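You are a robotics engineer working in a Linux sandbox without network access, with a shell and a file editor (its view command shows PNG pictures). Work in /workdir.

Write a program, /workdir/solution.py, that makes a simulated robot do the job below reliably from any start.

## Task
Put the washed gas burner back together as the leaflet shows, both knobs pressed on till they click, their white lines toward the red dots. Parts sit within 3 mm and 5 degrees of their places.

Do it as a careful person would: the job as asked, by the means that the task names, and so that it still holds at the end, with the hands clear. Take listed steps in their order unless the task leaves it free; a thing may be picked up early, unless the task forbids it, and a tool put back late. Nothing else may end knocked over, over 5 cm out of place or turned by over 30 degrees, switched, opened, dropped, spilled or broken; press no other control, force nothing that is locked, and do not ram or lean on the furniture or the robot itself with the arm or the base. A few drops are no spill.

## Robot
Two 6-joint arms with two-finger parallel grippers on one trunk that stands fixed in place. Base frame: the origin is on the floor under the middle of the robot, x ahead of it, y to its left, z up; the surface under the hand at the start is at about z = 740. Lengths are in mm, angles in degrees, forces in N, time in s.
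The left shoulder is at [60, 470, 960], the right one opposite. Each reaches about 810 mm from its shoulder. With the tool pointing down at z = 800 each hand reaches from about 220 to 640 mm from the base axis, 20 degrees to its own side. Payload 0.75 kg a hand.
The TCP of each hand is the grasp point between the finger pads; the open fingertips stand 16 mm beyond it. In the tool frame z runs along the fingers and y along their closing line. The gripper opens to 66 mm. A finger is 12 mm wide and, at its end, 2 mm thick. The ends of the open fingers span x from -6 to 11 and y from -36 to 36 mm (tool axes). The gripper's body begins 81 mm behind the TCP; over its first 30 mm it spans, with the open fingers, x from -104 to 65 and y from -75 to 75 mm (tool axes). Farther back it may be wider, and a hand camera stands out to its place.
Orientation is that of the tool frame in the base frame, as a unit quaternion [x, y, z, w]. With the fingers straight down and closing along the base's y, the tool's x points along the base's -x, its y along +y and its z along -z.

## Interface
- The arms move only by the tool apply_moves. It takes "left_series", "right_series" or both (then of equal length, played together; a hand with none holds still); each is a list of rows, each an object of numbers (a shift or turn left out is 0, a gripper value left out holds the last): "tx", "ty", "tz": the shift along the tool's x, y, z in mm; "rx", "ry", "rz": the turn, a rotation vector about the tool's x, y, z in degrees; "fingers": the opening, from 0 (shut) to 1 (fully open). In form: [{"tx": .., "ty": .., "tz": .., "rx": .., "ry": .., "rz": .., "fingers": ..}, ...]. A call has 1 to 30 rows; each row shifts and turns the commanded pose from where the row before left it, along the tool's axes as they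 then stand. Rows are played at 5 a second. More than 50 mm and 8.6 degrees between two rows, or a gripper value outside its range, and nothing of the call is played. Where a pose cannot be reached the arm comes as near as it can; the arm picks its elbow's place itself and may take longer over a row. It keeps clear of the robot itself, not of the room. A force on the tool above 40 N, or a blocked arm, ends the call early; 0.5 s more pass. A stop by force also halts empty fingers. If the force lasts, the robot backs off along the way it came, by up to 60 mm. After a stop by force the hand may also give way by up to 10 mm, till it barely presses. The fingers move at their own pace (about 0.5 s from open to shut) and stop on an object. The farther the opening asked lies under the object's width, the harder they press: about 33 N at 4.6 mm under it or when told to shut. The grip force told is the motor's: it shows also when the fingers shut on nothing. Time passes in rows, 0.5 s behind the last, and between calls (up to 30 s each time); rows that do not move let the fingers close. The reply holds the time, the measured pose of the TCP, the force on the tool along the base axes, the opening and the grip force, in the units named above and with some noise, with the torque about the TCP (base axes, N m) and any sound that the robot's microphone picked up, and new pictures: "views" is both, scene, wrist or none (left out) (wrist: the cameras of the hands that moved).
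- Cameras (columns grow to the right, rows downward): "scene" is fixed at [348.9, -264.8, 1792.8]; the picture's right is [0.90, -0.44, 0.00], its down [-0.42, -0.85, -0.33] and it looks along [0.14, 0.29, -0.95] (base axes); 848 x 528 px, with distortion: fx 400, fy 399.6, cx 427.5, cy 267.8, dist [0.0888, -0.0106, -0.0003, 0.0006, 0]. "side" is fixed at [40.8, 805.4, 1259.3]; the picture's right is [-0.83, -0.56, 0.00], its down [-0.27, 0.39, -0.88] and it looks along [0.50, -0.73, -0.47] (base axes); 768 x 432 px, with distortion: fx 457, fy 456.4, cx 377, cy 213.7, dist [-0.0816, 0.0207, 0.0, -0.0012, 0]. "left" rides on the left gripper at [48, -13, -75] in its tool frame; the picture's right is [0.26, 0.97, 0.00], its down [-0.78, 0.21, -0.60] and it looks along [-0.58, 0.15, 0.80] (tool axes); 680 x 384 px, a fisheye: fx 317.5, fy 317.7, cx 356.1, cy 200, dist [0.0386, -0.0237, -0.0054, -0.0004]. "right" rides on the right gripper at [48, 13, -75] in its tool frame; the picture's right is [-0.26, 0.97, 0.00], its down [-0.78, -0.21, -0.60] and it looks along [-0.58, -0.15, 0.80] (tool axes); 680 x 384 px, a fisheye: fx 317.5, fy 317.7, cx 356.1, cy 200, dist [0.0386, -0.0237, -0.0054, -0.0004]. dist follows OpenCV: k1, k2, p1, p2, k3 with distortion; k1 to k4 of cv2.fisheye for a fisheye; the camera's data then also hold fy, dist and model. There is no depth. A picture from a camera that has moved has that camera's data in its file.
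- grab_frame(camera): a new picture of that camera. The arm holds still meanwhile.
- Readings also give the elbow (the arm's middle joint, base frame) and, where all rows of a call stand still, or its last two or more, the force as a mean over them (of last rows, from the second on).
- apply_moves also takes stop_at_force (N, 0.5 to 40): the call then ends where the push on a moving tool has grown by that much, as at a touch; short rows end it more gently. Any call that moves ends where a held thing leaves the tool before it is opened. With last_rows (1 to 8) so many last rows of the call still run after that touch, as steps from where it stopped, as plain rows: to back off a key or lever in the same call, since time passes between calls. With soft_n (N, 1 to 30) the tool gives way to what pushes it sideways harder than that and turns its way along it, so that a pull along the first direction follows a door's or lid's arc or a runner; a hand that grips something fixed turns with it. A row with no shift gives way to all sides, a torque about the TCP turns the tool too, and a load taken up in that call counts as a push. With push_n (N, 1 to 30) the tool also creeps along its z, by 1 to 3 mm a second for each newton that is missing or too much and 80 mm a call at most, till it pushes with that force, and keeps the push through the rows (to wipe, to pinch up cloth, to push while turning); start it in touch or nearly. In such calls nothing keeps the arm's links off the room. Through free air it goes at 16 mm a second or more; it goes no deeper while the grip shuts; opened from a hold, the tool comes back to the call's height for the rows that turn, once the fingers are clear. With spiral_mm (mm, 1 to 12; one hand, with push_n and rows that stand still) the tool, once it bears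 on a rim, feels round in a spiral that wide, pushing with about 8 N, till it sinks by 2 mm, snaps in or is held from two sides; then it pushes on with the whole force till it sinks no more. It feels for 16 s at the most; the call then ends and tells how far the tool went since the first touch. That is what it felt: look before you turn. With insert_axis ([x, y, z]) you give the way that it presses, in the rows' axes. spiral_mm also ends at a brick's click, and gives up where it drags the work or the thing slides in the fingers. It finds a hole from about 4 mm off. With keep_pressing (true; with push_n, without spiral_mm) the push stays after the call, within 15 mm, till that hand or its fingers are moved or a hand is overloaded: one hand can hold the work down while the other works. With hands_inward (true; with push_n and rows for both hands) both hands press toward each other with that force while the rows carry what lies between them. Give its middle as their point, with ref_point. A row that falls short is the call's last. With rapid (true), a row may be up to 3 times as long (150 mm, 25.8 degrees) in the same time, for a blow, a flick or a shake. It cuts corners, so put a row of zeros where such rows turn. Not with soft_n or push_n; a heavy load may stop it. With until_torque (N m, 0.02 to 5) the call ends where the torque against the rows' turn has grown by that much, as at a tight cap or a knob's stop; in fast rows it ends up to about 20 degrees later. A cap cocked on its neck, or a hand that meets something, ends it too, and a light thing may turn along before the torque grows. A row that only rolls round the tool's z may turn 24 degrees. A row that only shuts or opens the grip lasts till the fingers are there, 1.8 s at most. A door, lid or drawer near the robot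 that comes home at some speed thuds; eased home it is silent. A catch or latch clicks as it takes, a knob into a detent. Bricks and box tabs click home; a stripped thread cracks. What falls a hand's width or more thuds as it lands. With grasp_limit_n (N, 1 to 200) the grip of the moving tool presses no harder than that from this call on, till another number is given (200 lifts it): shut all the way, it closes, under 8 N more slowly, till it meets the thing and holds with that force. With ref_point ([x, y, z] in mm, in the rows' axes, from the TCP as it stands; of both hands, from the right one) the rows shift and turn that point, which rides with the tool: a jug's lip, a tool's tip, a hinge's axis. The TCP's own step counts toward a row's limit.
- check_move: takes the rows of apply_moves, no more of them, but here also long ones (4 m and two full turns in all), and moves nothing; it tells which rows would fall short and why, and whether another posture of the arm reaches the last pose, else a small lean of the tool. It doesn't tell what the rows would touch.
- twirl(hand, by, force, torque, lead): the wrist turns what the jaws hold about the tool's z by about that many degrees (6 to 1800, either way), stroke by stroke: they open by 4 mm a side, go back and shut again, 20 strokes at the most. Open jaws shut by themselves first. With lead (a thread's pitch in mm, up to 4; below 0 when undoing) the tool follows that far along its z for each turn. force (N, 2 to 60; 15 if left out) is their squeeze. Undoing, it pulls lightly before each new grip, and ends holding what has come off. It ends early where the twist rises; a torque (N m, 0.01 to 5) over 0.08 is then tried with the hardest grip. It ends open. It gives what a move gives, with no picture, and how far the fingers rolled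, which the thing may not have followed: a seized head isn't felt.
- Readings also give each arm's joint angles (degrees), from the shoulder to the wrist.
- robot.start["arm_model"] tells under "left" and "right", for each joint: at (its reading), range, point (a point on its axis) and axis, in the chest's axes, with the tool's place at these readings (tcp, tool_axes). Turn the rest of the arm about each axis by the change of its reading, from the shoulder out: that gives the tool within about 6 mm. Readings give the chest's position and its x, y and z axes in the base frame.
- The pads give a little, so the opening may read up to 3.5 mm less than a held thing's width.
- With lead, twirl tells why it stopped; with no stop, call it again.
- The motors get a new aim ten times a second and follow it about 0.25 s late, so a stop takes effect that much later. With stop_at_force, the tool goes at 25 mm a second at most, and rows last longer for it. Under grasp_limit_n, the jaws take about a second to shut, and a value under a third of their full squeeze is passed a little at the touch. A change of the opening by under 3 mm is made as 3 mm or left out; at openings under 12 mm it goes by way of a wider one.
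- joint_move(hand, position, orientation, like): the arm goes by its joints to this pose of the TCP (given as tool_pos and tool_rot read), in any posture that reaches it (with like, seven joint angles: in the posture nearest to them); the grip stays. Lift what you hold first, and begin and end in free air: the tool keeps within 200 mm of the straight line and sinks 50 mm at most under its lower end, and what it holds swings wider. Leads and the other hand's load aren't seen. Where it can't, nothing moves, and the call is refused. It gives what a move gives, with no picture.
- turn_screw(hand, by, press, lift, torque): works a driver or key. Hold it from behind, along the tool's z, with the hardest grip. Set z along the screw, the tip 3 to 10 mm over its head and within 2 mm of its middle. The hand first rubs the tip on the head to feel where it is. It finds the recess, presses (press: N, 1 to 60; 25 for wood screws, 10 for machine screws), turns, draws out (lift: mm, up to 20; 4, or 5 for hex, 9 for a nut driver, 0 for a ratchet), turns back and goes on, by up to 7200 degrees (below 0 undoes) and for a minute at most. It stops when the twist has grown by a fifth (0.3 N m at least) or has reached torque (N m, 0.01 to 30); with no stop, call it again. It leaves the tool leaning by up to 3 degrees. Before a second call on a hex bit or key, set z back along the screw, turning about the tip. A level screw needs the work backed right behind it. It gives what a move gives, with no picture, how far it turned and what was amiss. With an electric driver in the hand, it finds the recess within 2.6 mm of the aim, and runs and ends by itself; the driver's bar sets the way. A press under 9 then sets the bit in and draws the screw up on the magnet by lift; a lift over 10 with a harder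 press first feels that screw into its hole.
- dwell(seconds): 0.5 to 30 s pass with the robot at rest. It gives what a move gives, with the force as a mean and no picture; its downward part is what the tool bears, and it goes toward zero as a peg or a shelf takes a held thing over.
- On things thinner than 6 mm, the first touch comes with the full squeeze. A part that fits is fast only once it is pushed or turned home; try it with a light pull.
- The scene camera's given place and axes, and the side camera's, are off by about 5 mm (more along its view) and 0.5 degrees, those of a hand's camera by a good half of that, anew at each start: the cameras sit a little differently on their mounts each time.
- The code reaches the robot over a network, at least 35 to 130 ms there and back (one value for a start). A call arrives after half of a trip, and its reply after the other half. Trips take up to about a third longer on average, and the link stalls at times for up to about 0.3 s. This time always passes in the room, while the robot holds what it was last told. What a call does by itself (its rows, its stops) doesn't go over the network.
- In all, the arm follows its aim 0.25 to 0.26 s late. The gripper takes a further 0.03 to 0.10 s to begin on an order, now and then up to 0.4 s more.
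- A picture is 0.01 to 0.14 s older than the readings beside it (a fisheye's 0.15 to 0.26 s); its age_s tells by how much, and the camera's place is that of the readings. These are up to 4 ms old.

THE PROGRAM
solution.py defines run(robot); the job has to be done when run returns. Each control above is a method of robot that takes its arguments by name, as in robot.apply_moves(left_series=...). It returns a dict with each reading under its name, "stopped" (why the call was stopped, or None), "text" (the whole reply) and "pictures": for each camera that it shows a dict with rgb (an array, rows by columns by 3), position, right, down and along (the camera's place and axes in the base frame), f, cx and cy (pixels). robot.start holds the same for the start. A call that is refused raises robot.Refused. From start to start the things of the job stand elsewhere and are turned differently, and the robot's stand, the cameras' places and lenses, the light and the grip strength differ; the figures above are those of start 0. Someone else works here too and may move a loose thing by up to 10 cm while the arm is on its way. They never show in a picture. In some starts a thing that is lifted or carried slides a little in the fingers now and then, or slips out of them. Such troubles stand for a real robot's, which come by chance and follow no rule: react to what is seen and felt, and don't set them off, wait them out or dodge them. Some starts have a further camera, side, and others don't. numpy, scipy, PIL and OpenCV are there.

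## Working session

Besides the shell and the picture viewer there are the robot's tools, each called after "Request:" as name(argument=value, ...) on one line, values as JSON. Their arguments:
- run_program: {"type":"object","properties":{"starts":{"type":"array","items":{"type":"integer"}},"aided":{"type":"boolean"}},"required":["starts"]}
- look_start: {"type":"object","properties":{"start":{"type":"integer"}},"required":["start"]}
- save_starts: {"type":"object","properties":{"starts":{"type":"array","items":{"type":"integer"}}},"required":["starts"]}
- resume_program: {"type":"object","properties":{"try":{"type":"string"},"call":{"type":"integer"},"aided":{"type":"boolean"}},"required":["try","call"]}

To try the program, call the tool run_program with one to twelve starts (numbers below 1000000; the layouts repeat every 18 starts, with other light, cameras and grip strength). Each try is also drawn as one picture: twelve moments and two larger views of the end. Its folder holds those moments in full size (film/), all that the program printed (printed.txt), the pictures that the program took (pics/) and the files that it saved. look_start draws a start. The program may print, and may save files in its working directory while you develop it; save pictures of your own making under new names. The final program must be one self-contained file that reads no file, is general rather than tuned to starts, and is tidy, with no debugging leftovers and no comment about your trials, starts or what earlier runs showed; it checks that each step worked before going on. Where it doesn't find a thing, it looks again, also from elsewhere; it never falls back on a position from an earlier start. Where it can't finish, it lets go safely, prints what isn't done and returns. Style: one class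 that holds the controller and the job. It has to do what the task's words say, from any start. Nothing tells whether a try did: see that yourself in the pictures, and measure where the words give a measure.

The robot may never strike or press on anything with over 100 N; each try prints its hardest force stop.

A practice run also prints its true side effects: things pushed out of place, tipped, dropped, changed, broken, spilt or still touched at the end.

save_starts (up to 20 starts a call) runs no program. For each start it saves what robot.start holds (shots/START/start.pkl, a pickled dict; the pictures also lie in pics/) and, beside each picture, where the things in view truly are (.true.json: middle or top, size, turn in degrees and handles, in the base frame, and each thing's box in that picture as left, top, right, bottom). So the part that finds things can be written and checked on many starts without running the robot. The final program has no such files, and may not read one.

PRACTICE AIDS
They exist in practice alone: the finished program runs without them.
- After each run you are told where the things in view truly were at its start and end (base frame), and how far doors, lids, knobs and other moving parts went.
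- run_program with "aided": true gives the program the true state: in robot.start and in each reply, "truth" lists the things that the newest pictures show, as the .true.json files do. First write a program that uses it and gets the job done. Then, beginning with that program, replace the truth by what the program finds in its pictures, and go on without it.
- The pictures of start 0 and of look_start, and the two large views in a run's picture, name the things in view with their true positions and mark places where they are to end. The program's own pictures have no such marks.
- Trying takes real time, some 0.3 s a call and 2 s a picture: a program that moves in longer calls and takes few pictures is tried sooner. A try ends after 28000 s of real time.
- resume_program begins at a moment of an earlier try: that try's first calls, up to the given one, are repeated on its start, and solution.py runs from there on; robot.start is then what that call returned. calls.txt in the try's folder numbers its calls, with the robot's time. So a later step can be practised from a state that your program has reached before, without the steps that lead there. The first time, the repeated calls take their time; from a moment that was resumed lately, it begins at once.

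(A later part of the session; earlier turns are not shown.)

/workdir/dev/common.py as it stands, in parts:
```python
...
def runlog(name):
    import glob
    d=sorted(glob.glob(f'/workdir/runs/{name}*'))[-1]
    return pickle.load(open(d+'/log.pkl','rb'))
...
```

Request:
run_program(starts=[0,2,9,12,5,7], aided=true)

```text
start 0: the program ran to its end; ended at 607 s after 335 calls; force stops 0; side effects: none; picture: runs/015_start0/film.png
truly, at the start (base frame, mm): boiling ring middle [526.0, 70.0, 791.0], turned -91.0 degrees; drip bowl middle [590.0, 328.0, 752.0], turned 6.0 degrees; mixer tube middle [437.0, 372.0, 755.0], turned 122.0 degrees; mixer tube middle [580.0, 477.0, 755.0], turned -45.0 degrees; burner head middle [414.0, 266.0, 770.0], turned 167.0 degrees; flame ring middle [448.0, -206.0, 750.0], turned -90.0 degrees; burner crown middle [512.0, -294.0, 757.0], turned -177.0 degrees; burner cap middle [398.0, -317.0, 752.0], turned 37.0 degrees; pan prong middle [578.0, -202.0, 790.0], turned -90.0 degrees; pan prong middle [638.0, -202.0, 790.0], turned -90.0 degrees; pan prong middle [578.0, -302.0, 790.0], turned -90.0 degrees; pan prong middle [638.0, -302.0, 790.0], turned -90.0 degrees; gas knob middle [367.0, 447.0, 756.0], turned 42.0 degrees; gas knob middle [455.0, 425.0, 756.0], turned -88.0 degrees; cream prong tray middle [523.0, -261.0, 751.0], turned -90.0 degrees; cream bowl tray middle [501.0, 352.0, 746.0], turned -88.0 degrees
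truly, at the end (base frame, mm): boiling ring middle [526.0, 70.0, 791.0], turned -91.0 degrees; drip bowl middle [545.0, 69.0, 819.0], turned 7.0 degrees; mixer tube middle [544.0, 55.0, 841.0], turned -143.0 degrees; mixer tube middle [546.0, 84.0, 841.0], turned -152.0 degrees; burner head middle [545.0, 70.0, 848.0], turned -106.0 degrees; flame ring middle [546.0, 70.0, 864.0], turned 21.0 degrees; burner crown middle [545.0, 70.0, 870.0], turned -66.0 degrees; burner cap middle [545.0, 70.0, 884.0], turned -83.0 degrees; pan prong middle [712.0, 70.0, 745.0], turned -100.0 degrees; pan prong middle [636.0, -202.0, 790.0], turned -90.0 degrees; pan prong middle [492.0, 20.0, 855.0], turned -136.0 degrees; pan prong middle [636.0, -302.0, 790.0], turned -90.0 degrees; gas knob middle [365.0, 458.0, 756.0], turned 43.0 degrees; gas knob middle [454.0, 458.0, 761.0], turned 92.0 degrees; cream prong tray middle [521.0, -261.0, 751.0], turned -90.0 degrees; spray rose middle [640.0, -555.0, 754.0], turned -90.0 degrees
 shift(0, 0, 35) @ self._tool(arm))
    ~~~~~~~~~~^^^^^^^^^^^^^^^^^^^^^^^^^^^^^^^^^^^^^^^^
  File "solution.py", line 788, in _move
    self._follow(arm, self._straight(arm, self._tool(arm), goal), opening, free)
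    ~~~~~~~~~~~~^^^^^^^^^^^^^^^^^^^^^^^^^^^^^^^^^^^^^^^^^^^^^^^^^^^^^^^^^^^^^^^^
  File "solution.py", line 761, in _follow
    self._play(arm, commands, opening)
    ~~~~~~~~~~^^^^^^^^^^^^^^^^^^^^^^^^
  File "solution.py", line 740, in _play
    raise Setback(f'the {arm.name} arm was stopped ({reply["stopped"] or "out of reach"})')
<run_path>.Setback: the right arm was stopped (stopped in row 5 (right hand): the held thing left the tool; the commanded pose is now the measured one)

start 2: the program ran to its end; ended at 881 s after 450 calls; force stops 0; side effects: none; picture: runs/015_start2/film.png
truly, at the start (base frame, mm): boiling ring middle [539.0, -57.0, 791.0], turned -93.0 degrees; drip bowl middle [621.0, 218.0, 752.0], turned -87.0 degrees; mixer tube middle [595.0, 342.0, 755.0], turned -87.0 degrees; mixer tube middle [634.0, 365.0, 755.0], turned -122.0 degrees; burner head middle [440.0, 163.0, 770.0], turned -145.0 degrees; flame ring middle [439.0, -278.0, 750.0], turned -62.0 degrees; burner crown middle [542.0, -426.0, 757.0], turned -117.0 degrees; burner cap middle [554.0, -301.0, 752.0], turned 43.0 degrees; pan prong middle [605.0, -270.0, 790.0], turned -90.0 degrees; pan prong middle [665.0, -270.0, 790.0], turned -90.0 degrees; pan prong middle [605.0, -370.0, 790.0], turned -90.0 degrees; pan prong middle [665.0, -370.0, 790.0], turned -90.0 degrees; gas knob middle [416.0, 321.0, 756.0], turned 101.0 degrees; gas knob middle [513.0, 318.0, 756.0], turned -87.0 degrees
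truly, at the end (base frame, mm): boiling ring middle [539.0, -57.0, 791.0], turned -93.0 degrees; drip bowl middle [558.0, -59.0, 819.0], turned -116.0 degrees; mixer tube middle [557.0, -72.0, 841.0], turned -67.0 degrees; mixer tube middle [558.0, -43.0, 841.0], turned -109.0 degrees; burner head middle [558.0, -58.0, 848.0], turned -31.0 degrees; flame ring middle [558.0, -57.0, 864.0], turned -165.0 degrees; burner crown middle [559.0, -57.0, 870.0], turned -168.0 degrees; burner cap middle [559.0, -57.0, 884.0], turned 116.0 degrees; pan prong middle [607.0, -112.0, 856.0], turned -48.0 degrees; pan prong middle [612.0, -8.0, 856.0], turned 42.0 degrees; pan prong middle [504.0, -107.0, 856.0], turned -138.0 degrees; pan prong middle [662.0, -371.0, 790.0], turned -90.0 degrees; gas knob middle [416.0, 321.0, 756.0], turned 101.0 degrees; gas knob middle [513.0, 318.0, 756.0], turned -87.0 degrees; cream prong tray middle [547.0, -331.0, 751.0], turned -90.0 degrees; spray rose middle [690.0, -655.0, 754.0], turned -90.0 degrees
OXY)
    ~~~~^^^^^^^
  File "solution.py", line 1371, in run
    BurnerJob(robot).run()
    ~~~~~~~~~~~~~~~~~~~~^^
  File "solution.py", line 1360, in run
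    self.assemble()
    ~~~~~~~~~~~~~^^
  File "solution.py", line 1364, in assemble
    self._fit_part(kind, seat)
    ~~~~~~~~~~~~~~^^^^^^^^^^^^
  File "solution.py", line 1338, in _fit_part
    move.act(part, move)
    ~~~~~~~~^^^^^^^^^^^^
  File "solution.py", line 1239, in _pick
    self._close_on(arm, part, move.grasp)
    ~~~~~~~~~~~~~~^^^^^^^^^^^^^^^^^^^^^^^
  File "solution.py", line 1219, in _close_on
    raise Setback(f'the fingers do not get round the {kind.name}')
<run_path>.Setback: the fingers do not get round the pan prong

start 9: the program ran to its end; ended at 259 s after 117 calls; force stops 0; side effects: burner left is still touched; picture: runs/015_start9/film.png
truly, at the start (base frame, mm): boiling ring middle [443.0, -56.0, 791.0], turned -87.0 degrees; drip bowl middle [512.0, 224.0, 752.0], turned -92.0 degrees; mixer tube middle [443.0, 328.0, 755.0], turned -23.0 degrees; mixer tube middle [544.0, 104.0, 751.0], turned 113.0 degrees; burner head middle [348.0, 200.0, 770.0], turned -151.0 degrees; flame ring middle [340.0, -308.0, 750.0], turned -167.0 degrees; burner crown middle [447.0, -320.0, 757.0], turned 179.0 degrees; burner cap middle [347.0, -430.0, 752.0], turned -76.0 degrees; pan prong middle [505.0, -312.0, 790.0], turned -93.0 degrees; pan prong middle [565.0, -315.0, 790.0], turned -93.0 degrees; pan prong middle [501.0, -412.0, 790.0], turned -93.0 degrees; pan prong middle [561.0, -415.0, 790.0], turned -93.0 degrees; gas knob middle [340.0, 334.0, 756.0], turned -92.0 degrees; gas knob middle [394.0, 335.0, 756.0], turned -100.0 degrees; cream bowl tray middle [453.0, 256.0, 746.0], turned -92.0 degrees; cream prong tray middle [447.0, -370.0, 751.0], turned -93.0 degrees
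truly, at the end (base frame, mm): boiling ring middle [443.0, -56.0, 791.0], turned -87.0 degrees; drip bowl middle [462.0, -55.0, 819.0], turned -57.0 degrees; mixer tube middle [463.0, -70.0, 841.0], turned -154.0 degrees; mixer tube middle [544.0, 104.0, 751.0], turned 113.0 degrees; burner head middle [352.0, 196.0, 770.0], turned -151.0 degrees; flame ring middle [340.0, -308.0, 750.0], turned -167.0 degrees; burner crown middle [447.0, -320.0, 757.0], turned 179.0 degrees; burner cap middle [347.0, -430.0, 752.0], turned -76.0 degrees; pan prong middle [505.0, -312.0, 790.0], turned -93.0 degrees; pan prong middle [565.0, -315.0, 790.0], turned -93.0 degrees; pan prong middle [501.0, -412.0, 790.0], turned -93.0 degrees; pan prong middle [561.0, -415.0, 790.0], turned -93.0 degrees; gas knob middle [344.0, 330.0, 756.0], turned -91.0 degrees; gas knob middle [398.0, 332.0, 756.0], turned -100.0 degrees; cream bowl tray middle [457.0, 252.0, 746.0], turned -91.0 degrees; burner leaflet middle [754.0, -28.0, 873.0], turned -92.0 degrees
XY)
    ~~~~^^^^^^^
  File "solution.py", line 1371, in run
    BurnerJob(robot).run()
    ~~~~~~~~~~~~~~~~~~~~^^
  File "solution.py", line 1360, in run
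    self.assemble()
    ~~~~~~~~~~~~~^^
  File "solution.py", line 1364, in assemble
    self._fit_part(kind, seat)
    ~~~~~~~~~~~~~~^^^^^^^^^^^^
  File "solution.py", line 1338, in _fit_part
    move.act(part, move)
    ~~~~~~~~^^^^^^^^^^^^
  File "solution.py", line 1239, in _pick
    self._close_on(arm, part, move.grasp)
    ~~~~~~~~~~~~~~^^^^^^^^^^^^^^^^^^^^^^^
  File "solution.py", line 1219, in _close_on
    raise Setback(f'the fingers do not get round the {kind.name}')
<run_path>.Setback: the fingers do not get round the mixer tube

start 12: the program ran to its end; ended at 782 s after 400 calls; force stops 0; side effects: burner prong1 is still touched; picture: runs/015_start12/film.png
truly, at the start (base frame, mm): boiling ring middle [469.0, 100.0, 791.0], turned -92.0 degrees; drip bowl middle [520.0, 351.0, 752.0], turned 3.0 degrees; mixer tube middle [357.0, 429.0, 755.0], turned -32.0 degrees; mixer tube middle [677.0, 428.0, 751.0], turned -168.0 degrees; burner head middle [354.0, 316.0, 770.0], turned -134.0 degrees; flame ring middle [384.0, -130.0, 750.0], turned -90.0 degrees; burner crown middle [440.0, -217.0, 757.0], turned 180.0 degrees; burner cap middle [371.0, -268.0, 752.0], turned 100.0 degrees; pan prong middle [514.0, -126.0, 790.0], turned -90.0 degrees; pan prong middle [574.0, -126.0, 790.0], turned -90.0 degrees; pan prong middle [513.0, -226.0, 790.0], turned -90.0 degrees; pan prong middle [573.0, -226.0, 790.0], turned -90.0 degrees; gas knob middle [303.0, 443.0, 756.0], turned 18.0 degrees; gas knob middle [443.0, 488.0, 756.0], turned -63.0 degrees; cream bowl tray middle [444.0, 403.0, 746.0], turned -89.0 degrees; cream prong tray middle [458.0, -185.0, 751.0], turned -90.0 degrees
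truly, at the end (base frame, mm): boiling ring middle [469.0, 100.0, 791.0], turned -92.0 degrees; drip bowl middle [488.0, 98.0, 819.0], turned -2.0 degrees; mixer tube middle [487.0, 84.0, 841.0], turned -9.0 degrees; mixer tube middle [488.0, 114.0, 841.0], turned 113.0 degrees; burner head middle [488.0, 100.0, 848.0], turned -109.0 degrees; flame ring middle [487.0, 100.0, 864.0], turned 5.0 degrees; burner crown middle [488.0, 100.0, 870.0], turned -51.0 degrees; burner cap middle [488.0, 100.0, 884.0], turned -109.0 degrees; pan prong middle [434.0, 49.0, 856.0], turned -137.0 degrees; pan prong middle [392.0, -13.0, 1072.0], turned -164.0 degrees; pan prong middle [539.0, 45.0, 856.0], turned -47.0 degrees; pan prong middle [612.0, 131.0, 745.0], turned 22.0 degrees; gas knob middle [303.0, 443.0, 756.0], turned 18.0 degrees; gas knob middle [443.0, 488.0, 756.0], turned -63.0 degrees; cream prong tray middle [315.0, 85.0, 1010.0], turned -164.0 degrees

    ~~~~^^^^^^^
  File "solution.py", line 1371, in run
    BurnerJob(robot).run()
    ~~~~~~~~~~~~~~~~~~~~^^
  File "solution.py", line 1360, in run
    self.assemble()
    ~~~~~~~~~~~~~^^
  File "solution.py", line 1364, in assemble
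    self._fit_part(kind, seat)
    ~~~~~~~~~~~~~~^^^^^^^^^^^^
  File "solution.py", line 1338, in _fit_part
    move.act(part, move)
    ~~~~~~~~^^^^^^^^^^^^
  File "solution.py", line 1253, in _pass
    self._close_on(taker, part, move.grasp)
    ~~~~~~~~~~~~~~^^^^^^^^^^^^^^^^^^^^^^^^^
  File "solution.py", line 1224, in _close_on
    raise Setback(f'the fingers did not close on the {kind.name}')
<run_path>.Setback: the fingers did not close on the pan prong

start 5: the program ran to its end; ended at 175 s after 55 calls; force stops 0; side effects: none; picture: runs/015_start5/film.png
truly, at the start (base frame, mm): boiling ring middle [489.0, 1.0, 791.0], turned -87.0 degrees; drip bowl middle [556.0, 256.0, 752.0], turned -91.0 degrees; mixer tube middle [542.0, 357.0, 755.0], turned 149.0 degrees; mixer tube middle [622.0, 376.0, 755.0], turned -83.0 degrees; burner head middle [383.0, 223.0, 770.0], turned -6.0 degrees; flame ring middle [413.0, -254.0, 750.0], turned -24.0 degrees; burner crown middle [504.0, -382.0, 757.0], turned 1.0 degrees; burner cap middle [350.0, -368.0, 753.0], turned 162.0 degrees; pan prong middle [555.0, -220.0, 790.0], turned -90.0 degrees; pan prong middle [615.0, -220.0, 790.0], turned -90.0 degrees; pan prong middle [555.0, -320.0, 790.0], turned -90.0 degrees; pan prong middle [615.0, -320.0, 790.0], turned -90.0 degrees; gas knob middle [394.0, 352.0, 756.0], turned -137.0 degrees; gas knob middle [455.0, 362.0, 756.0], turned -91.0 degrees; cream prong tray middle [500.0, -280.0, 751.0], turned -90.0 degrees; cream bowl tray middle [496.0, 287.0, 746.0], turned -91.0 degrees
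truly, at the end (base frame, mm): boiling ring middle [489.0, 1.0, 791.0], turned -87.0 degrees; drip bowl middle [549.0, 226.0, 752.0], turned -91.0 degrees; mixer tube middle [542.0, 357.0, 755.0], turned 149.0 degrees; mixer tube middle [622.0, 376.0, 755.0], turned -83.0 degrees; burner head middle [383.0, 223.0, 770.0], turned -6.0 degrees; flame ring middle [413.0, -254.0, 750.0], turned -24.0 degrees; burner crown middle [504.0, -382.0, 757.0], turned 1.0 degrees; burner cap middle [350.0, -368.0, 753.0], turned 162.0 degrees; pan prong middle [555.0, -220.0, 790.0], turned -90.0 degrees; pan prong middle [615.0, -220.0, 790.0], turned -90.0 degrees; pan prong middle [555.0, -320.0, 790.0], turned -90.0 degrees; pan prong middle [615.0, -320.0, 790.0], turned -90.0 degrees; gas knob middle [394.0, 352.0, 756.0], turned -137.0 degrees; gas knob middle [455.0, 362.0, 756.0], turned -91.0 degrees; cream bowl tray middle [496.0, 287.0, 746.0], turned -91.0 degrees; burner leaflet middle [808.0, -55.0, 873.0], turned -82.0 degrees
Traceback (most recent call last):
  File "solution.py", line 1423, in run
    main(PROXY)
    ~~~~^^^^^^^
  File "solution.py", line 1371, in run
    BurnerJob(robot).run()
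    ~~~~~~~~~~~~~~~~~~~~^^
  File "solution.py", line 1360, in run
    self.assemble()
    ~~~~~~~~~~~~~^^
  File "solution.py", line 1364, in assemble
    self._fit_part(kind, seat)
    ~~~~~~~~~~~~~~^^^^^^^^^^^^
  File "solution.py", line 1338, in _fit_part
    move.act(part, move)
    ~~~~~~~~^^^^^^^^^^^^
  File "solution.py", line 1236, in _pick
    raise Setback(f'the {kind.name} is not where it was seen')
<run_path>.Setback: the drip bowl is not where it was seen

start 7: the program ran to its end; ended at 372 s after 194 calls; force stops 0; side effects: burner head is still touched; picture: runs/015_start7/film.png
truly, at the start (base frame, mm): boiling ring middle [475.0, 107.0, 791.0], turned -84.0 degrees; drip bowl middle [520.0, 377.0, 752.0], turned -88.0 degrees; mixer tube middle [467.0, 493.0, 755.0], turned 89.0 degrees; mixer tube middle [538.0, 489.0, 755.0], turned -120.0 degrees; burner head middle [348.0, 370.0, 770.0], turned 125.0 degrees; flame ring middle [423.0, -97.0, 750.0], turned 180.0 degrees; burner crown middle [481.0, -240.0, 757.0], turned -79.0 degrees; burner cap middle [359.0, -232.0, 752.0], turned 20.0 degrees; pan prong middle [526.0, -120.0, 790.0], turned -91.0 degrees; pan prong middle [586.0, -122.0, 790.0], turned -91.0 degrees; pan prong middle [523.0, -220.0, 790.0], turned -91.0 degrees; pan prong middle [583.0, -222.0, 790.0], turned -91.0 degrees; gas knob middle [341.0, 476.0, 756.0], turned -88.0 degrees; gas knob middle [413.0, 478.0, 756.0], turned -88.0 degrees; cream bowl tray middle [459.0, 405.0, 746.0], turned -88.0 degrees; cream prong tray middle [469.0, -179.0, 751.0], turned -91.0 degrees
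truly, at the end (base frame, mm): boiling ring middle [475.0, 107.0, 791.0], turned -84.0 degrees; drip bowl middle [493.0, 108.0, 819.0], turned -84.0 degrees; mixer tube middle [492.0, 124.0, 841.0], turned 15.0 degrees; mixer tube middle [495.0, 93.0, 841.0], turned -139.0 degrees; burner head middle [493.0, 109.0, 848.0], turned 63.0 degrees; flame ring middle [491.0, 103.0, 867.0], turned -144.0 degrees; burner crown middle [481.0, -240.0, 757.0], turned -79.0 degrees; burner cap middle [359.0, -232.0, 752.0], turned 20.0 degrees; pan prong middle [526.0, -120.0, 790.0], turned -91.0 degrees; pan prong middle [586.0, -122.0, 790.0], turned -91.0 degrees; pan prong middle [523.0, -220.0, 790.0], turned -91.0 degrees; pan prong middle [583.0, -222.0, 790.0], turned -91.0 degrees; gas knob middle [341.0, 476.0, 756.0], turned -88.0 degrees; gas knob middle [413.0, 478.0, 756.0], turned -88.0 degrees; burner leaflet middle [794.0, 97.0, 873.0], turned -91.0 degrees; cream prong tray middle [469.0, -179.0, 751.0], turned -91.0 degrees
solution.py", line 1360, in run
    self.assemble()
    ~~~~~~~~~~~~~^^
  File "solution.py", line 1364, in assemble
    self._fit_part(kind, seat)
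    ~~~~~~~~~~~~~~^^^^^^^^^^^^
  File "solution.py", line 1338, in _fit_part
    move.act(part, move)
    ~~~~~~~~^^^^^^^^^^^^
  File "solution.py", line 1305, in _put
    self._let_go(arm)
    ~~~~~~~~~~~~^^^^^
  File "solution.py", line 1316, in _let_go
    self._play(arm, [], part.hold.opening, rest=2)
    ~~~~~~~~~~^^^^^^^^^^^^^^^^^^^^^^^^^^^^^^^^^^^^
  File "solution.py", line 740, in _play
    raise Setback(f'the {arm.name} arm was stopped ({reply["stopped"] or "out of reach"})')
<run_path>.Setback: the right arm was stopped (out of reach)
```

```bash
cd /workdir; ls runs/ | tail -8; dev/n 015_start0 | tail -120
```

```text
013_start0
014_start0
015_start0
015_start12
015_start2
015_start5
015_start7
015_start9
 192 384 down [-0.8 0.91 7.27] stalled 0.00 [-10.9, -12.4, -1.7]
 193 385 down [0.34 0.82 7.36] stalled 3.13 [-2.9, -4.1, 0.6]
 194 386 down [1.32 1.14 5.36] stalled 3.13 [1.5, 2.1, 1.2]
 195 386 down [ 0.81 -0.6 1.36] stalled 0.14 [-6.5, -7.4, 0.0]
 196 387 down [ 1.01 -0.35 1.34] stalled 3.11 [-0.7, 0.4, 3.1]
 197 388 down [1.88 0.37 0.71] stalled 5.16 [4.2, 4.6, 7.1]
 198 389 down [1.89 0.47 0.61] stalled 8.01 [-4.7, -4.4, 6.2]
 198 389 inserted [-0.48 -1.89 0.61 -0.73 0.09 -0.11] False
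 202 392 measure flame ring 0.49 193 [546.48 63.79 859.82] 117.80 [-0.78 -0.95 -2.21]
 202 392 result [-0.05 -1.47 2.27 -2.97 -1.73 -0.3 ]
 202 392 checkpoint 4
 205 402 measure burner crown 0.99 73 [ 508.12 -300.74 743.73] 2.92 [-1.61 -0.43 -0.34]
 205 402 MOVE burner crown _pick right 6.25 260 48.00
 207 408 measure burner crown 0.95 104 [ 508.66 -301.09 743.35] 3.08 [ 0.54 -0.36 -0.38]
 208 410 settled 0 [ 0.02 0.77 -0.2 ]
 209 411 settled 0 [0.39 0.74 0.93]
 210 413 closed 37.10 38
 212 415 held 0.85 104 [ 0.29 -0.43 0.1 0.15 -0.43 -0.04]
 212 415 MOVE burner crown _put right 5.60
 215 425 held 0.83 77 [-0.17 0.14 -0.53 -0.31 -0.12 0.01]
 215 425 base right 0.68 22 [ 0.01 0.06 0.02 0.01 -0. 0. ]
 217 427 down [ 2.62 -0.37 29.28] stalled 4.31 [3.6, 2.8, 2.4]
 218 428 down [ 1.37 0.85 27.1 ] stalled 4.05 [-1.4, -1.0, 2.4]
 219 429 down [ 0.39 0.95 24.11] stalled 2.56 [-0.3, -0.5, 2.9]
 220 430 down [-0.59 1.04 20.16] stalled 0.00 [2.8, 2.3, 2.4]
 221 431 down [-0.84 0.14 16.5 ] stalled 0.00 [-6.7, -6.5, 1.5]
 222 431 down [-0.44 0.38 15.99] stalled 2.23 [-3.1, -2.4, 2.6]
 223 432 down [-0.12 0.56 12.81] stalled 0.47 [2.7, 1.1, 2.1]
 224 433 down [-0.62 0.17 5.32] stalled 0.00 [-6.9, -6.2, 0.8]
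 225 434 down [-0.63 -0.03 2.39] stalled 0.00 [-5.9, -4.9, 1.5]
 226 434 down [0.11 0.91 1.6 ] stalled 1.81 [0.8, 1.2, 2.6]
 227 435 down [0.63 1.04 0.12] stalled 2.59 [-2.1, -0.6, 3.8]
 228 436 down [1.29 1.81 0.11] stalled 5.58 [1.6, 2.2, 6.3]
 229 437 down [1.28 1.84 0. ] stalled 8.42 [-1.3, -1.7, 6.9]
 229 437 inserted [ 1.03 -2. 0. -0.33 -0.55 0.47] False
 233 441 measure burner crown 1.00 43 [546.19 64.54 857.57] 118.54 [ 0.16 0.13 -1.09]
 233 441 result [ 1.02 -1.74 0.21 -0.23 0.24 0.48]
 233 441 checkpoint 5
 235 446 measure burner cap 1.00 82 [ 394.51 -321.46 742.83] -0.01 [-1.02 1.79 -1.23]
 235 446 MOVE burner cap _pick right 6.08 251 48.00
 238 454 measure burner cap 0.51 94 [ 394.01 -322.92 743.14] -0.27 [-0.5 -1.47 0.31]
 240 458 settled 1 [ 0.91 -0.48 -0.03]
 243 461 settled 2 [ 0.51 -0.31 -0.51]
 244 463 closed 42.50 44
 246 464 held 0.78 94 [ 2.6 -1.08 0.74 -0.02 0.16 -0.04]
 246 464 MOVE burner cap _put right 4.64
 249 475 held 0.70 93 [-0.2 -0.31 -0.11 -0.2 0.22 -0.17]
 249 475 base right 0.93 42 [ 0.39 0.32 0.48 0.03 -0.07 0.04]
 251 477 down [ 1.53 -2.15 11.43] stalled 0.00 [-2.1, -2.1, 1.8]
 252 478 down [ 1.36 -0.5 9.62] stalled 0.28 [2.4, 2.6, 2.6]
 253 479 down [0.09 0.54 6.69] stalled 0.00 [2.9, 1.5, 1.3]
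 254 479 down [-0.03 0.89 5.78] stalled 1.64 [-5.8, -6.8, 4.3]
 255 480 down [-0.23 0.73 5.28] stalled 3.88 [1.5, 1.0, 6.8]
 256 481 down [0.06 1.14 5.35] stalled 6.99 [-3.1, -1.6, 9.0]
 257 482 down [0.07 1.28 5.36] stalled 10.00 [-2.7, -2.1, 9.9]
 258 486 !! ['the right tool went since the first touch: [-1.2, -1.3, -5.7]', 'stopped in row 3 (right hand): it sank and bears again, or is held from two sides; the comm
 258 486 felt [ 0.95 -0.94 0.06 0.12 0.72 -0.08]
 258 486 inserted [ 0.95 -0.94 0.06 0.12 0.72 -0.08] False
 262 490 measure burner cap 0.81 69 [544.12 62.43 876.27] -121.97 [-0.65 -1.24 -0.77]
 262 490 result [ 1.01 -0.67 -0.14 0.34 1.54 -0.05]
 262 490 checkpoint 6
 264 498 measure pan prong 0.91 93 [ 575.34 -233.37 744.38] -94.14 [-1.02 -4.44 -0.15]
 264 498 MOVE pan prong _pick right 5.01 154 44.00
 266 503 measure pan prong 0.96 74 [ 574.87 -232.59 744.32] -93.95 [-0.47 0.77 -0.06]
 267 504 settled 0 [0.54 0.55 0.24]
 268 506 settled 0 [-0.1 -0.15 -0.66]
 269 507 closed 19.40 20
 271 509 held 0.87 126 [ 0.16 2.28 -0.05 0.14 -0.06 0.95]
 271 509 MOVE pan prong _put right 3.19
 273 514 held 0.84 161 [-0.4 -1.59 0.9 -4.26 1.22 -0.1 ]
 273 514 base right 1.00 40 [-0.01 0.37 0.27 0.03 0. 0.02]
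 275 517 down [-0.77 0.17 19.54] stalled 3.63 [14.4, 11.0, -4.2]
 276 518 down [-0.05 0.82 20.34] stalled 7.83 [9.9, 8.7, -3.0]
 277 519 down [ 0.41 0.35 20.5 ] stalled 11.07 [0.3, -0.5, -3.3]
 278 519 down [ 1.18 1.05 21.43] stalled 15.47 [5.3, 4.4, -2.1]
 279 527 !! ['the right tool went since the first touch: [-1.2, 9.6, -19.3]', 'stopped in row 3 (right hand): it sank and bears again, or is held from two sides; the comm
 279 527 felt [-7.06 14.05 0.28 4.92 0.05 -0.34]
 279 527 inserted [-7.06 14.05 0.28 4.92 0.05 -0.34] False
 283 531 measure pan prong 0.60 117 [616.1 5.8 806.48] -45.76 [-1.81 -0.09 -4.23]
 283 531 result [-7.77 12.78 -3.75 7.57 -6.39 1.15]
 283 531 checkpoint 7
 285 536 measure pan prong 0.92 73 [ 573.31 -333.57 744.34] -94.09 [ 0.87 -2.65 -0.14]
 285 536 MOVE pan prong _pick right 0.97 6 20.00
 287 541 measure pan prong 0.94 113 [ 573.34 -334.14 744.65] -91.36 [ 0.03 -0.56 0.31]
 288 542 settled 0 [0.84 0.23 2.78]
 295 551 settled 5 [0.51 1.16 0.1 ]
 296 552 closed 8.30 8.70
 298 554 held 0.86 87 [-0.89 0.16 0.19 0.62 1.84 0.45]
 298 554 MOVE pan prong _put right 0.74
 300 561 held 0.85 48 [-0.19 0.35 -0.37 0.55 0.57 -0.06]
 300 561 base right 0.84 124 [ 0.14 0.16 0.38 0.06 -0.02 0.01]
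 302 563 down [ 1.19 -1.58 23.95] stalled 0.00 [-10.9, -12.6, -1.8]
 303 564 down [ 2.24 1.55 24.79] stalled 4.26 [2.6, 2.2, 0.9]
 304 565 down [ 1.56 1.49 20.94] stalled 1.50 [-5.2, -5.5, -0.5]
 305 566 down [-0.37 -0.52 17.32] stalled 0.00 [-7.4, -7.1, -1.7]
 306 566 down [ 0.21 -0.01 16.81] stalled 2.24 [0.6, 0.5, 1.8]
 307 567 down [ 0.21 0.38 12.59] stalled 0.00 [1.5, 1.6, 1.3]
 308 568 down [-0.07 0.05 9.02] stalled 0.00 [-1.0, -1.2, 0.8]
 309 569 down [-0. 0.07 7.25] stalled 0.35 [1.3, 1.6, 1.4]
 310 570 down [0.17 0.45 5.3 ] stalled 0.41 [1.7, 1.9, 2.2]
 311 570 down [-0.03 -0.04 2.49] stalled 0.00 [-2.5, -2.6, 0.7]
 312 571 down [0.13 0.07 1.06] stalled 0.85 [1.3, 1.8, 4.4]
 313 572 down [0.31 0.11 0.88] stalled 3.58 [1.0, 1.1, 9.4]
 314 573 down [0.71 0.47 0.75] stalled 6.39 [1.5, 1.1, 13.8]
 315 574 down [0.92 0.85 0.59] stalled 9.14 [-1.0, -1.3, 16.3]
 315 574 inserted [-1.25 0.01 0.59 -0.08 0.12 0.34] False
 319 577 measure pan prong 0.75 44 [475.22 -4.41 811.53] -136.98 [ 1.03 -0.73 0.14]
 319 577 result [-0.87 1.29 1.24 0.07 -0.28 -0.06]
 319 577 checkpoint 8
 321 583 measure pan prong 0.87 114 [ 632.14 -334.8 744.07] -93.80 [-0.33 -3.32 -0.38]
 321 583 MOVE pan prong _pick right 13.83 61 35.00
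 324 592 measure pan prong 0.88 96 [ 632.36 -334.49 743.7 ] -90.72 [ 0.22 0.31 -0.38]
 326 594 settled 1 [-0.91 0.94 0.66]
 333 603 settled 5 [-1.5 0.92 -0.24]
 334 605 closed 8.60 8.70
 335 607 !! ['stopped in row 5 (right hand): the held thing left the tool; the commanded pose is now the measured one']
 335 607 Traceback (most recent call last):
 BurnerJob(robot).run()
<run_path>.Setback: the right arm was stopped (stopped in row 5 (right hand): the held thing left the tool; the commanded pose is now the measured one)
```

View /workdir/runs/015_start0/film.png

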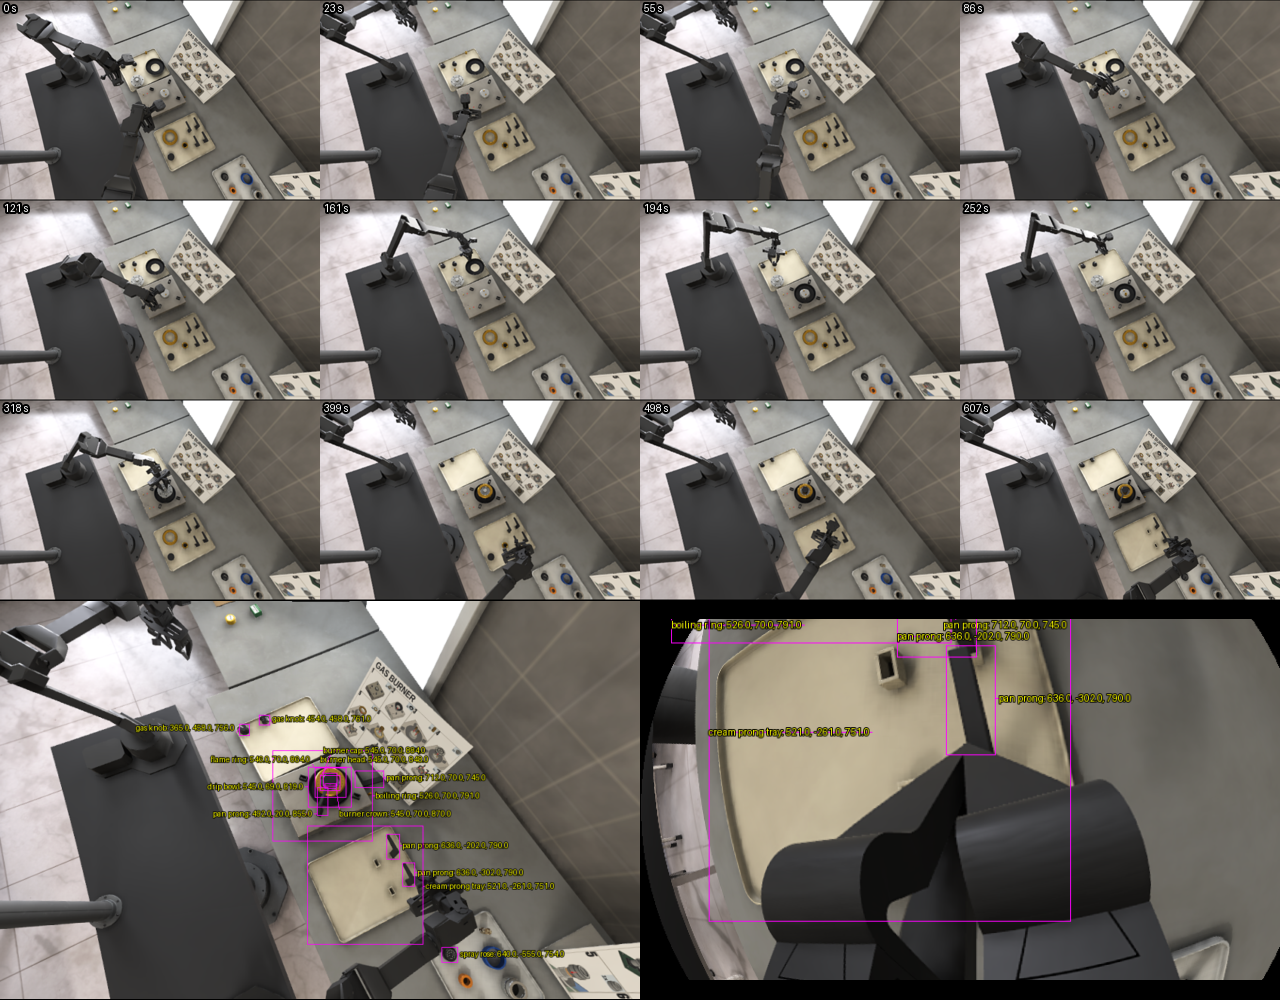

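```bash
cd /workdir && cat > dev/moved.py <<'E'
from lib import *
import sys
run=sys.argv[1]
L=runlog(run)
last={}
for i,(n,k,r) in enumerate(L):
    for t in r.get('truth') or []:
        if i==0 and len(sys.argv)>2: print(t)
        c=np.array(t['centre']); same=last.setdefault(t['name'],[])
        d=[np.linalg.norm(c-o) for o,_ in same]
        cur=[u for u in r['truth'] if u['name']==t['name']]
        if not d or min(d)>1.9:
            if d: print(i,n,t['name'],c,t['yaw'],t['size'],'from',same[int(np.argmin(d))])
            same.append((c,i))
E
cd dev; python moved.py 015_start0 1 | cut -c1-260 | head -90
```

```text
{'name': 'boiling ring', 'centre': [526.0, 70.0, 791.0], 'size': [230.0, 302.0, 102.0], 'yaw': -91.0, 'tilt': 0, 'foot_top_z': [740.0, 842.0]}
{'name': 'drip bowl', 'centre': [590.0, 328.0, 752.0], 'size': [150.0, 150.0, 17.0], 'yaw': 6.0, 'tilt': 0, 'foot_top_z': [744.0, 761.0]}
{'name': 'mixer tube', 'centre': [437.0, 372.0, 755.0], 'size': [16.0, 16.0, 22.0], 'yaw': 122.0, 'tilt': 0, 'foot_top_z': [744.0, 766.0]}
{'name': 'mixer tube', 'centre': [580.0, 477.0, 755.0], 'size': [16.0, 16.0, 22.0], 'yaw': -45.0, 'tilt': 0, 'foot_top_z': [744.0, 766.0]}
0 start mixer tube [580. 477. 755.] -45.0 [16.0, 16.0, 22.0] from (array([437., 372., 755.]), 0)
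{'name': 'burner head', 'centre': [414.0, 266.0, 770.0], 'size': [100.0, 100.0, 53.0], 'yaw': 167.0, 'tilt': 0, 'foot_top_z': [744.0, 797.0]}
{'name': 'flame ring', 'centre': [448.0, -206.0, 750.0], 'size': [102.0, 102.0, 13.0], 'yaw': -90.0, 'tilt': 0, 'foot_top_z': [744.0, 757.0]}
{'name': 'burner crown', 'centre': [512.0, -294.0, 757.0], 'size': [38.0, 38.0, 26.0], 'yaw': -177.0, 'tilt': 0, 'foot_top_z': [744.0, 770.0]}
{'name': 'burner cap', 'centre': [398.0, -317.0, 752.0], 'size': [44.0, 44.0, 16.0], 'yaw': 37.0, 'tilt': 0, 'foot_top_z': [744.0, 760.0]}
{'name': 'pan prong', 'centre': [578.0, -202.0, 790.0], 'size': [66.0, 9.0, 93.0], 'yaw': -90.0, 'tilt': 2, 'foot_top_z': [742.0, 838.0]}
{'name': 'pan prong', 'centre': [638.0, -202.0, 790.0], 'size': [66.0, 9.0, 93.0], 'yaw': -90.0, 'tilt': 2, 'foot_top_z': [742.0, 838.0]}
0 start pan prong [ 638. -202.  790.] -90.0 [66.0, 9.0, 93.0] from (array([ 578., -202.,  790.]), 0)
{'name': 'pan prong', 'centre': [578.0, -302.0, 790.0], 'size': [66.0, 9.0, 93.0], 'yaw': -90.0, 'tilt': 2, 'foot_top_z': [742.0, 838.0]}
0 start pan prong [ 578. -302.  790.] -90.0 [66.0, 9.0, 93.0] from (array([ 578., -202.,  790.]), 0)
{'name': 'pan prong', 'centre': [638.0, -302.0, 790.0], 'size': [66.0, 9.0, 93.0], 'yaw': -90.0, 'tilt': 2, 'foot_top_z': [742.0, 838.0]}
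0 start pan prong [ 638. -302.  790.] -90.0 [66.0, 9.0, 93.0] from (array([ 578., -302.,  790.]), 0)
{'name': 'gas knob', 'centre': [367.0, 447.0, 756.0], 'size': [38.0, 38.0, 24.0], 'yaw': 42.0, 'tilt': 0, 'foot_top_z': [744.0, 768.0]}
{'name': 'gas knob', 'centre': [455.0, 425.0, 756.0], 'size': [38.0, 38.0, 24.0], 'yaw': -88.0, 'tilt': 0, 'foot_top_z': [744.0, 768.0]}
0 start gas knob [455. 425. 756.] -88.0 [38.0, 38.0, 24.0] from (array([367., 447., 756.]), 0)
{'name': 'cream prong tray', 'centre': [523.0, -261.0, 751.0], 'size': [270.0, 330.0, 22.0], 'yaw': -90.0, 'tilt': 0, 'foot_top_z': [740.0, 762.0]}
{'name': 'cream bowl tray', 'centre': [501.0, 352.0, 746.0], 'size': [270.0, 330.0, 13.0], 'yaw': -88.0, 'tilt': 0, 'foot_top_z': [740.0, 753.0]}
56 apply_moves drip bowl [588. 327. 754.] 4.0 [150.0, 150.0, 17.0] from (array([590., 328., 752.]), 0)
57 apply_moves drip bowl [585. 328. 785.] 3.0 [150.0, 150.0, 17.0] from (array([588., 327., 754.]), 56)
59 apply_moves drip bowl [541.  67. 857.] 5.0 [150.0, 150.0, 17.0] from (array([585., 328., 785.]), 57)
61 apply_moves drip bowl [546.  74. 846.] 7.0 [150.0, 150.0, 17.0] from (array([541.,  67., 857.]), 59)
62 apply_moves drip bowl [547.  74. 843.] 7.0 [150.0, 150.0, 17.0] from (array([546.,  74., 846.]), 61)
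63 apply_moves drip bowl [547.  74. 841.] 7.0 [150.0, 150.0, 17.0] from (array([547.,  74., 843.]), 62)
64 apply_moves drip bowl [545.  70. 838.] 7.0 [150.0, 150.0, 17.0] from (array([547.,  74., 841.]), 63)
65 apply_moves drip bowl [545.  70. 835.] 7.0 [150.0, 150.0, 17.0] from (array([545.,  70., 838.]), 64)
66 apply_moves drip bowl [544.  70. 832.] 7.0 [150.0, 150.0, 17.0] from (array([545.,  70., 835.]), 65)
67 apply_moves drip bowl [544.  70. 828.] 7.0 [150.0, 150.0, 17.0] from (array([544.,  70., 832.]), 66)
68 apply_moves drip bowl [544.  70. 825.] 7.0 [150.0, 150.0, 17.0] from (array([544.,  70., 828.]), 67)
69 apply_moves drip bowl [544.  70. 821.] 7.0 [150.0, 150.0, 17.0] from (array([544.,  70., 825.]), 68)
70 apply_moves drip bowl [544.  70. 819.] 8.0 [150.0, 150.0, 17.0] from (array([544.,  70., 821.]), 69)
88 apply_moves mixer tube [437. 372. 790.] 115.0 [16.0, 16.0, 22.0] from (array([437., 372., 755.]), 0)
90 apply_moves mixer tube [544.  58. 877.] -143.0 [16.0, 16.0, 22.0] from (array([437., 372., 790.]), 88)
91 apply_moves mixer tube [544.  57. 861.] -143.0 [16.0, 16.0, 22.0] from (array([544.,  58., 877.]), 90)
93 apply_moves mixer tube [545.  55. 860.] -143.0 [16.0, 16.0, 22.0] from (array([544.,  57., 861.]), 91)
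94 apply_moves mixer tube [546.  55. 858.] -143.0 [16.0, 16.0, 22.0] from (array([545.,  55., 860.]), 93)
95 apply_moves mixer tube [546.  52. 858.] -143.0 [16.0, 16.0, 22.0] from (array([546.,  55., 858.]), 94)
96 apply_moves mixer tube [546.  53. 854.] -143.0 [16.0, 16.0, 22.0] from (array([546.,  52., 858.]), 95)
97 apply_moves mixer tube [545.  53. 852.] -143.0 [16.0, 16.0, 22.0] from (array([546.,  53., 854.]), 96)
102 apply_moves mixer tube [545.  54. 842.] -143.0 [16.0, 16.0, 22.0] from (array([545.,  53., 852.]), 97)
114 apply_moves gas knob [367. 445. 756.] 41.0 [38.0, 38.0, 24.0] from (array([367., 447., 756.]), 0)
114 apply_moves gas knob [456. 422. 756.] -89.0 [38.0, 38.0, 24.0] from (array([455., 425., 756.]), 0)
114 apply_moves cream bowl tray [501. 350. 746.] -88.0 [270.0, 330.0, 13.0] from (array([501., 352., 746.]), 0)
115 apply_moves mixer tube [578. 474. 786.] -47.0 [16.0, 16.0, 22.0] from (array([580., 477., 755.]), 0)
115 apply_moves burner head [413. 260. 776.] 167.0 [100.0, 100.0, 53.0] from (array([414., 266., 770.]), 0)
115 apply_moves gas knob [365. 440. 783.] 42.0 [38.0, 38.0, 24.0] from (array([367., 445., 756.]), 114)
115 apply_moves gas knob [454. 418. 780.] -89.0 [38.0, 38.0, 24.0] from (array([456., 422., 756.]), 114)
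115 apply_moves cream bowl tray [499. 348. 762.] -88.0 [270.0, 330.0, 13.0] from (array([501., 350., 746.]), 114)
117 apply_moves mixer tube [553.  88. 872.] -113.0 [16.0, 16.0, 22.0] from (array([544.,  58., 877.]), 90)
117 apply_moves burner head [418. 261. 770.] 167.0 [100.0, 100.0, 53.0] from (array([414., 266., 770.]), 0)
117 apply_moves gas knob [365. 458. 756.] 43.0 [38.0, 38.0, 24.0] from (array([367., 447., 756.]), 0)
117 apply_moves gas knob [454. 458. 761.] 92.0 [38.0, 38.0, 24.0] from (array([455., 425., 756.]), 0)
117 apply_moves cream bowl tray [503. 355. 746.] -88.0 [270.0, 330.0, 13.0] from (array([501., 352., 746.]), 0)
119 apply_moves mixer tube [547.  84. 856.] -114.0 [16.0, 16.0, 22.0] from (array([553.,  88., 872.]), 117)
120 apply_moves mixer tube [547.  85. 854.] -114.0 [16.0, 16.0, 22.0] from (array([547.,  84., 856.]), 119)
121 apply_moves mixer tube [549.  83. 853.] -114.0 [16.0, 16.0, 22.0] from (array([547.,  85., 854.]), 120)
122 apply_moves mixer tube [548.  82. 851.] -114.0 [16.0, 16.0, 22.0] from (array([549.,  83., 853.]), 121)
123 apply_moves mixer tube [546.  83. 845.] -114.0 [16.0, 16.0, 22.0] from (array([548.,  82., 851.]), 122)
125 apply_moves mixer tube [546.  84. 843.] -114.0 [16.0, 16.0, 22.0] from (array([546.,  83., 845.]), 123)
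129 apply_moves mixer tube [546.  85. 841.] -116.0 [16.0, 16.0, 22.0] from (array([546.,  84., 843.]), 125)
142 apply_moves burner head [416. 261. 803.] 167.0 [100.0, 100.0, 53.0] from (array([413., 260., 776.]), 115)
144 apply_moves burner head [542.  69. 898.] -106.0 [100.0, 100.0, 53.0] from (array([416., 261., 803.]), 142)
145 apply_moves burner head [542.  69. 895.] -107.0 [100.0, 100.0, 53.0] from (array([542.,  69., 898.]), 144)
147 apply_moves burner head [546.  71. 888.] -106.0 [100.0, 100.0, 53.0] from (array([542.,  69., 895.]), 145)
148 apply_moves burner head [545.  72. 883.] -105.0 [100.0, 100.0, 53.0] from (array([546.,  71., 888.]), 147)
150 apply_moves burner head [545.  70. 877.] -105.0 [100.0, 100.0, 53.0] from (array([545.,  72., 883.]), 148)
152 apply_moves burner head [544.  69. 873.] -105.0 [100.0, 100.0, 53.0] from (array([545.,  70., 877.]), 150)
153 apply_moves burner head [544.  69. 871.] -105.0 [100.0, 100.0, 53.0] from (array([544.,  69., 873.]), 152)
154 apply_moves burner head [544.  68. 867.] -106.0 [100.0, 100.0, 53.0] from (array([544.,  69., 871.]), 153)
155 apply_moves burner head [544.  69. 865.] -106.0 [100.0, 100.0, 53.0] from (array([544.,  68., 867.]), 154)
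156 apply_moves burner head [544.  69. 862.] -106.0 [100.0, 100.0, 53.0] from (array([544.,  69., 865.]), 155)
157 apply_moves burner head [544.  68. 859.] -106.0 [100.0, 100.0, 53.0] from (array([544.,  69., 862.]), 156)
158 apply_moves burner head [544.  69. 857.] -106.0 [100.0, 100.0, 53.0] from (array([544.,  68., 859.]), 157)
159 apply_moves burner head [544.  69. 853.] -106.0 [100.0, 100.0, 53.0] from (array([544.,  69., 857.]), 158)
160 apply_moves burner head [544.  69. 850.] -106.0 [100.0, 100.0, 53.0] from (array([544.,  69., 853.]), 159)
162 apply_moves burner head [545.  69. 848.] -106.0 [100.0, 100.0, 53.0] from (array([544.,  69., 850.]), 160)
184 apply_moves flame ring [ 446. -209.  777.] -91.0 [102.0, 102.0, 13.0] from (array([ 448., -206.,  750.]), 0)
186 apply_moves flame ring [533.  40. 949.] 8.0 [102.0, 102.0, 13.0] from (array([ 446., -209.,  777.]), 184)
187 apply_moves flame ring [544.  64. 881.] 20.0 [102.0, 102.0, 13.0] from (array([533.,  40., 949.]), 186)
189 apply_moves flame ring [543.  70. 879.] 21.0 [102.0, 102.0, 13.0] from (array([544.,  64., 881.]), 187)
190 apply_moves flame ring [543.  71. 876.] 21.0 [102.0, 102.0, 13.0] from (array([543.,  70., 879.]), 189)
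191 apply_moves flame ring [545.  71. 878.] 21.0 [102.0, 102.0, 13.0] from (array([543.,  70., 879.]), 189)
192 apply_moves flame ring [544.  70. 870.] 21.0 [102.0, 102.0, 13.0] from (array([543.,  71., 876.]), 190)
194 apply_moves flame ring [546.  70. 868.] 21.0 [102.0, 102.0, 13.0] from (array([544.,  70., 870.]), 192)
195 apply_moves flame ring [546.  69. 864.] 21.0 [102.0, 102.0, 13.0] from (array([546.,  70., 868.]), 194)
211 apply_moves burner crown [ 509. -296.  790.] -177.0 [38.0, 38.0, 26.0] from (array([ 512., -294.,  757.]), 0)
213 apply_moves burner crown [544.  16. 957.] -82.0 [38.0, 38.0, 26.0] from (array([ 509., -296.,  790.]), 211)
```

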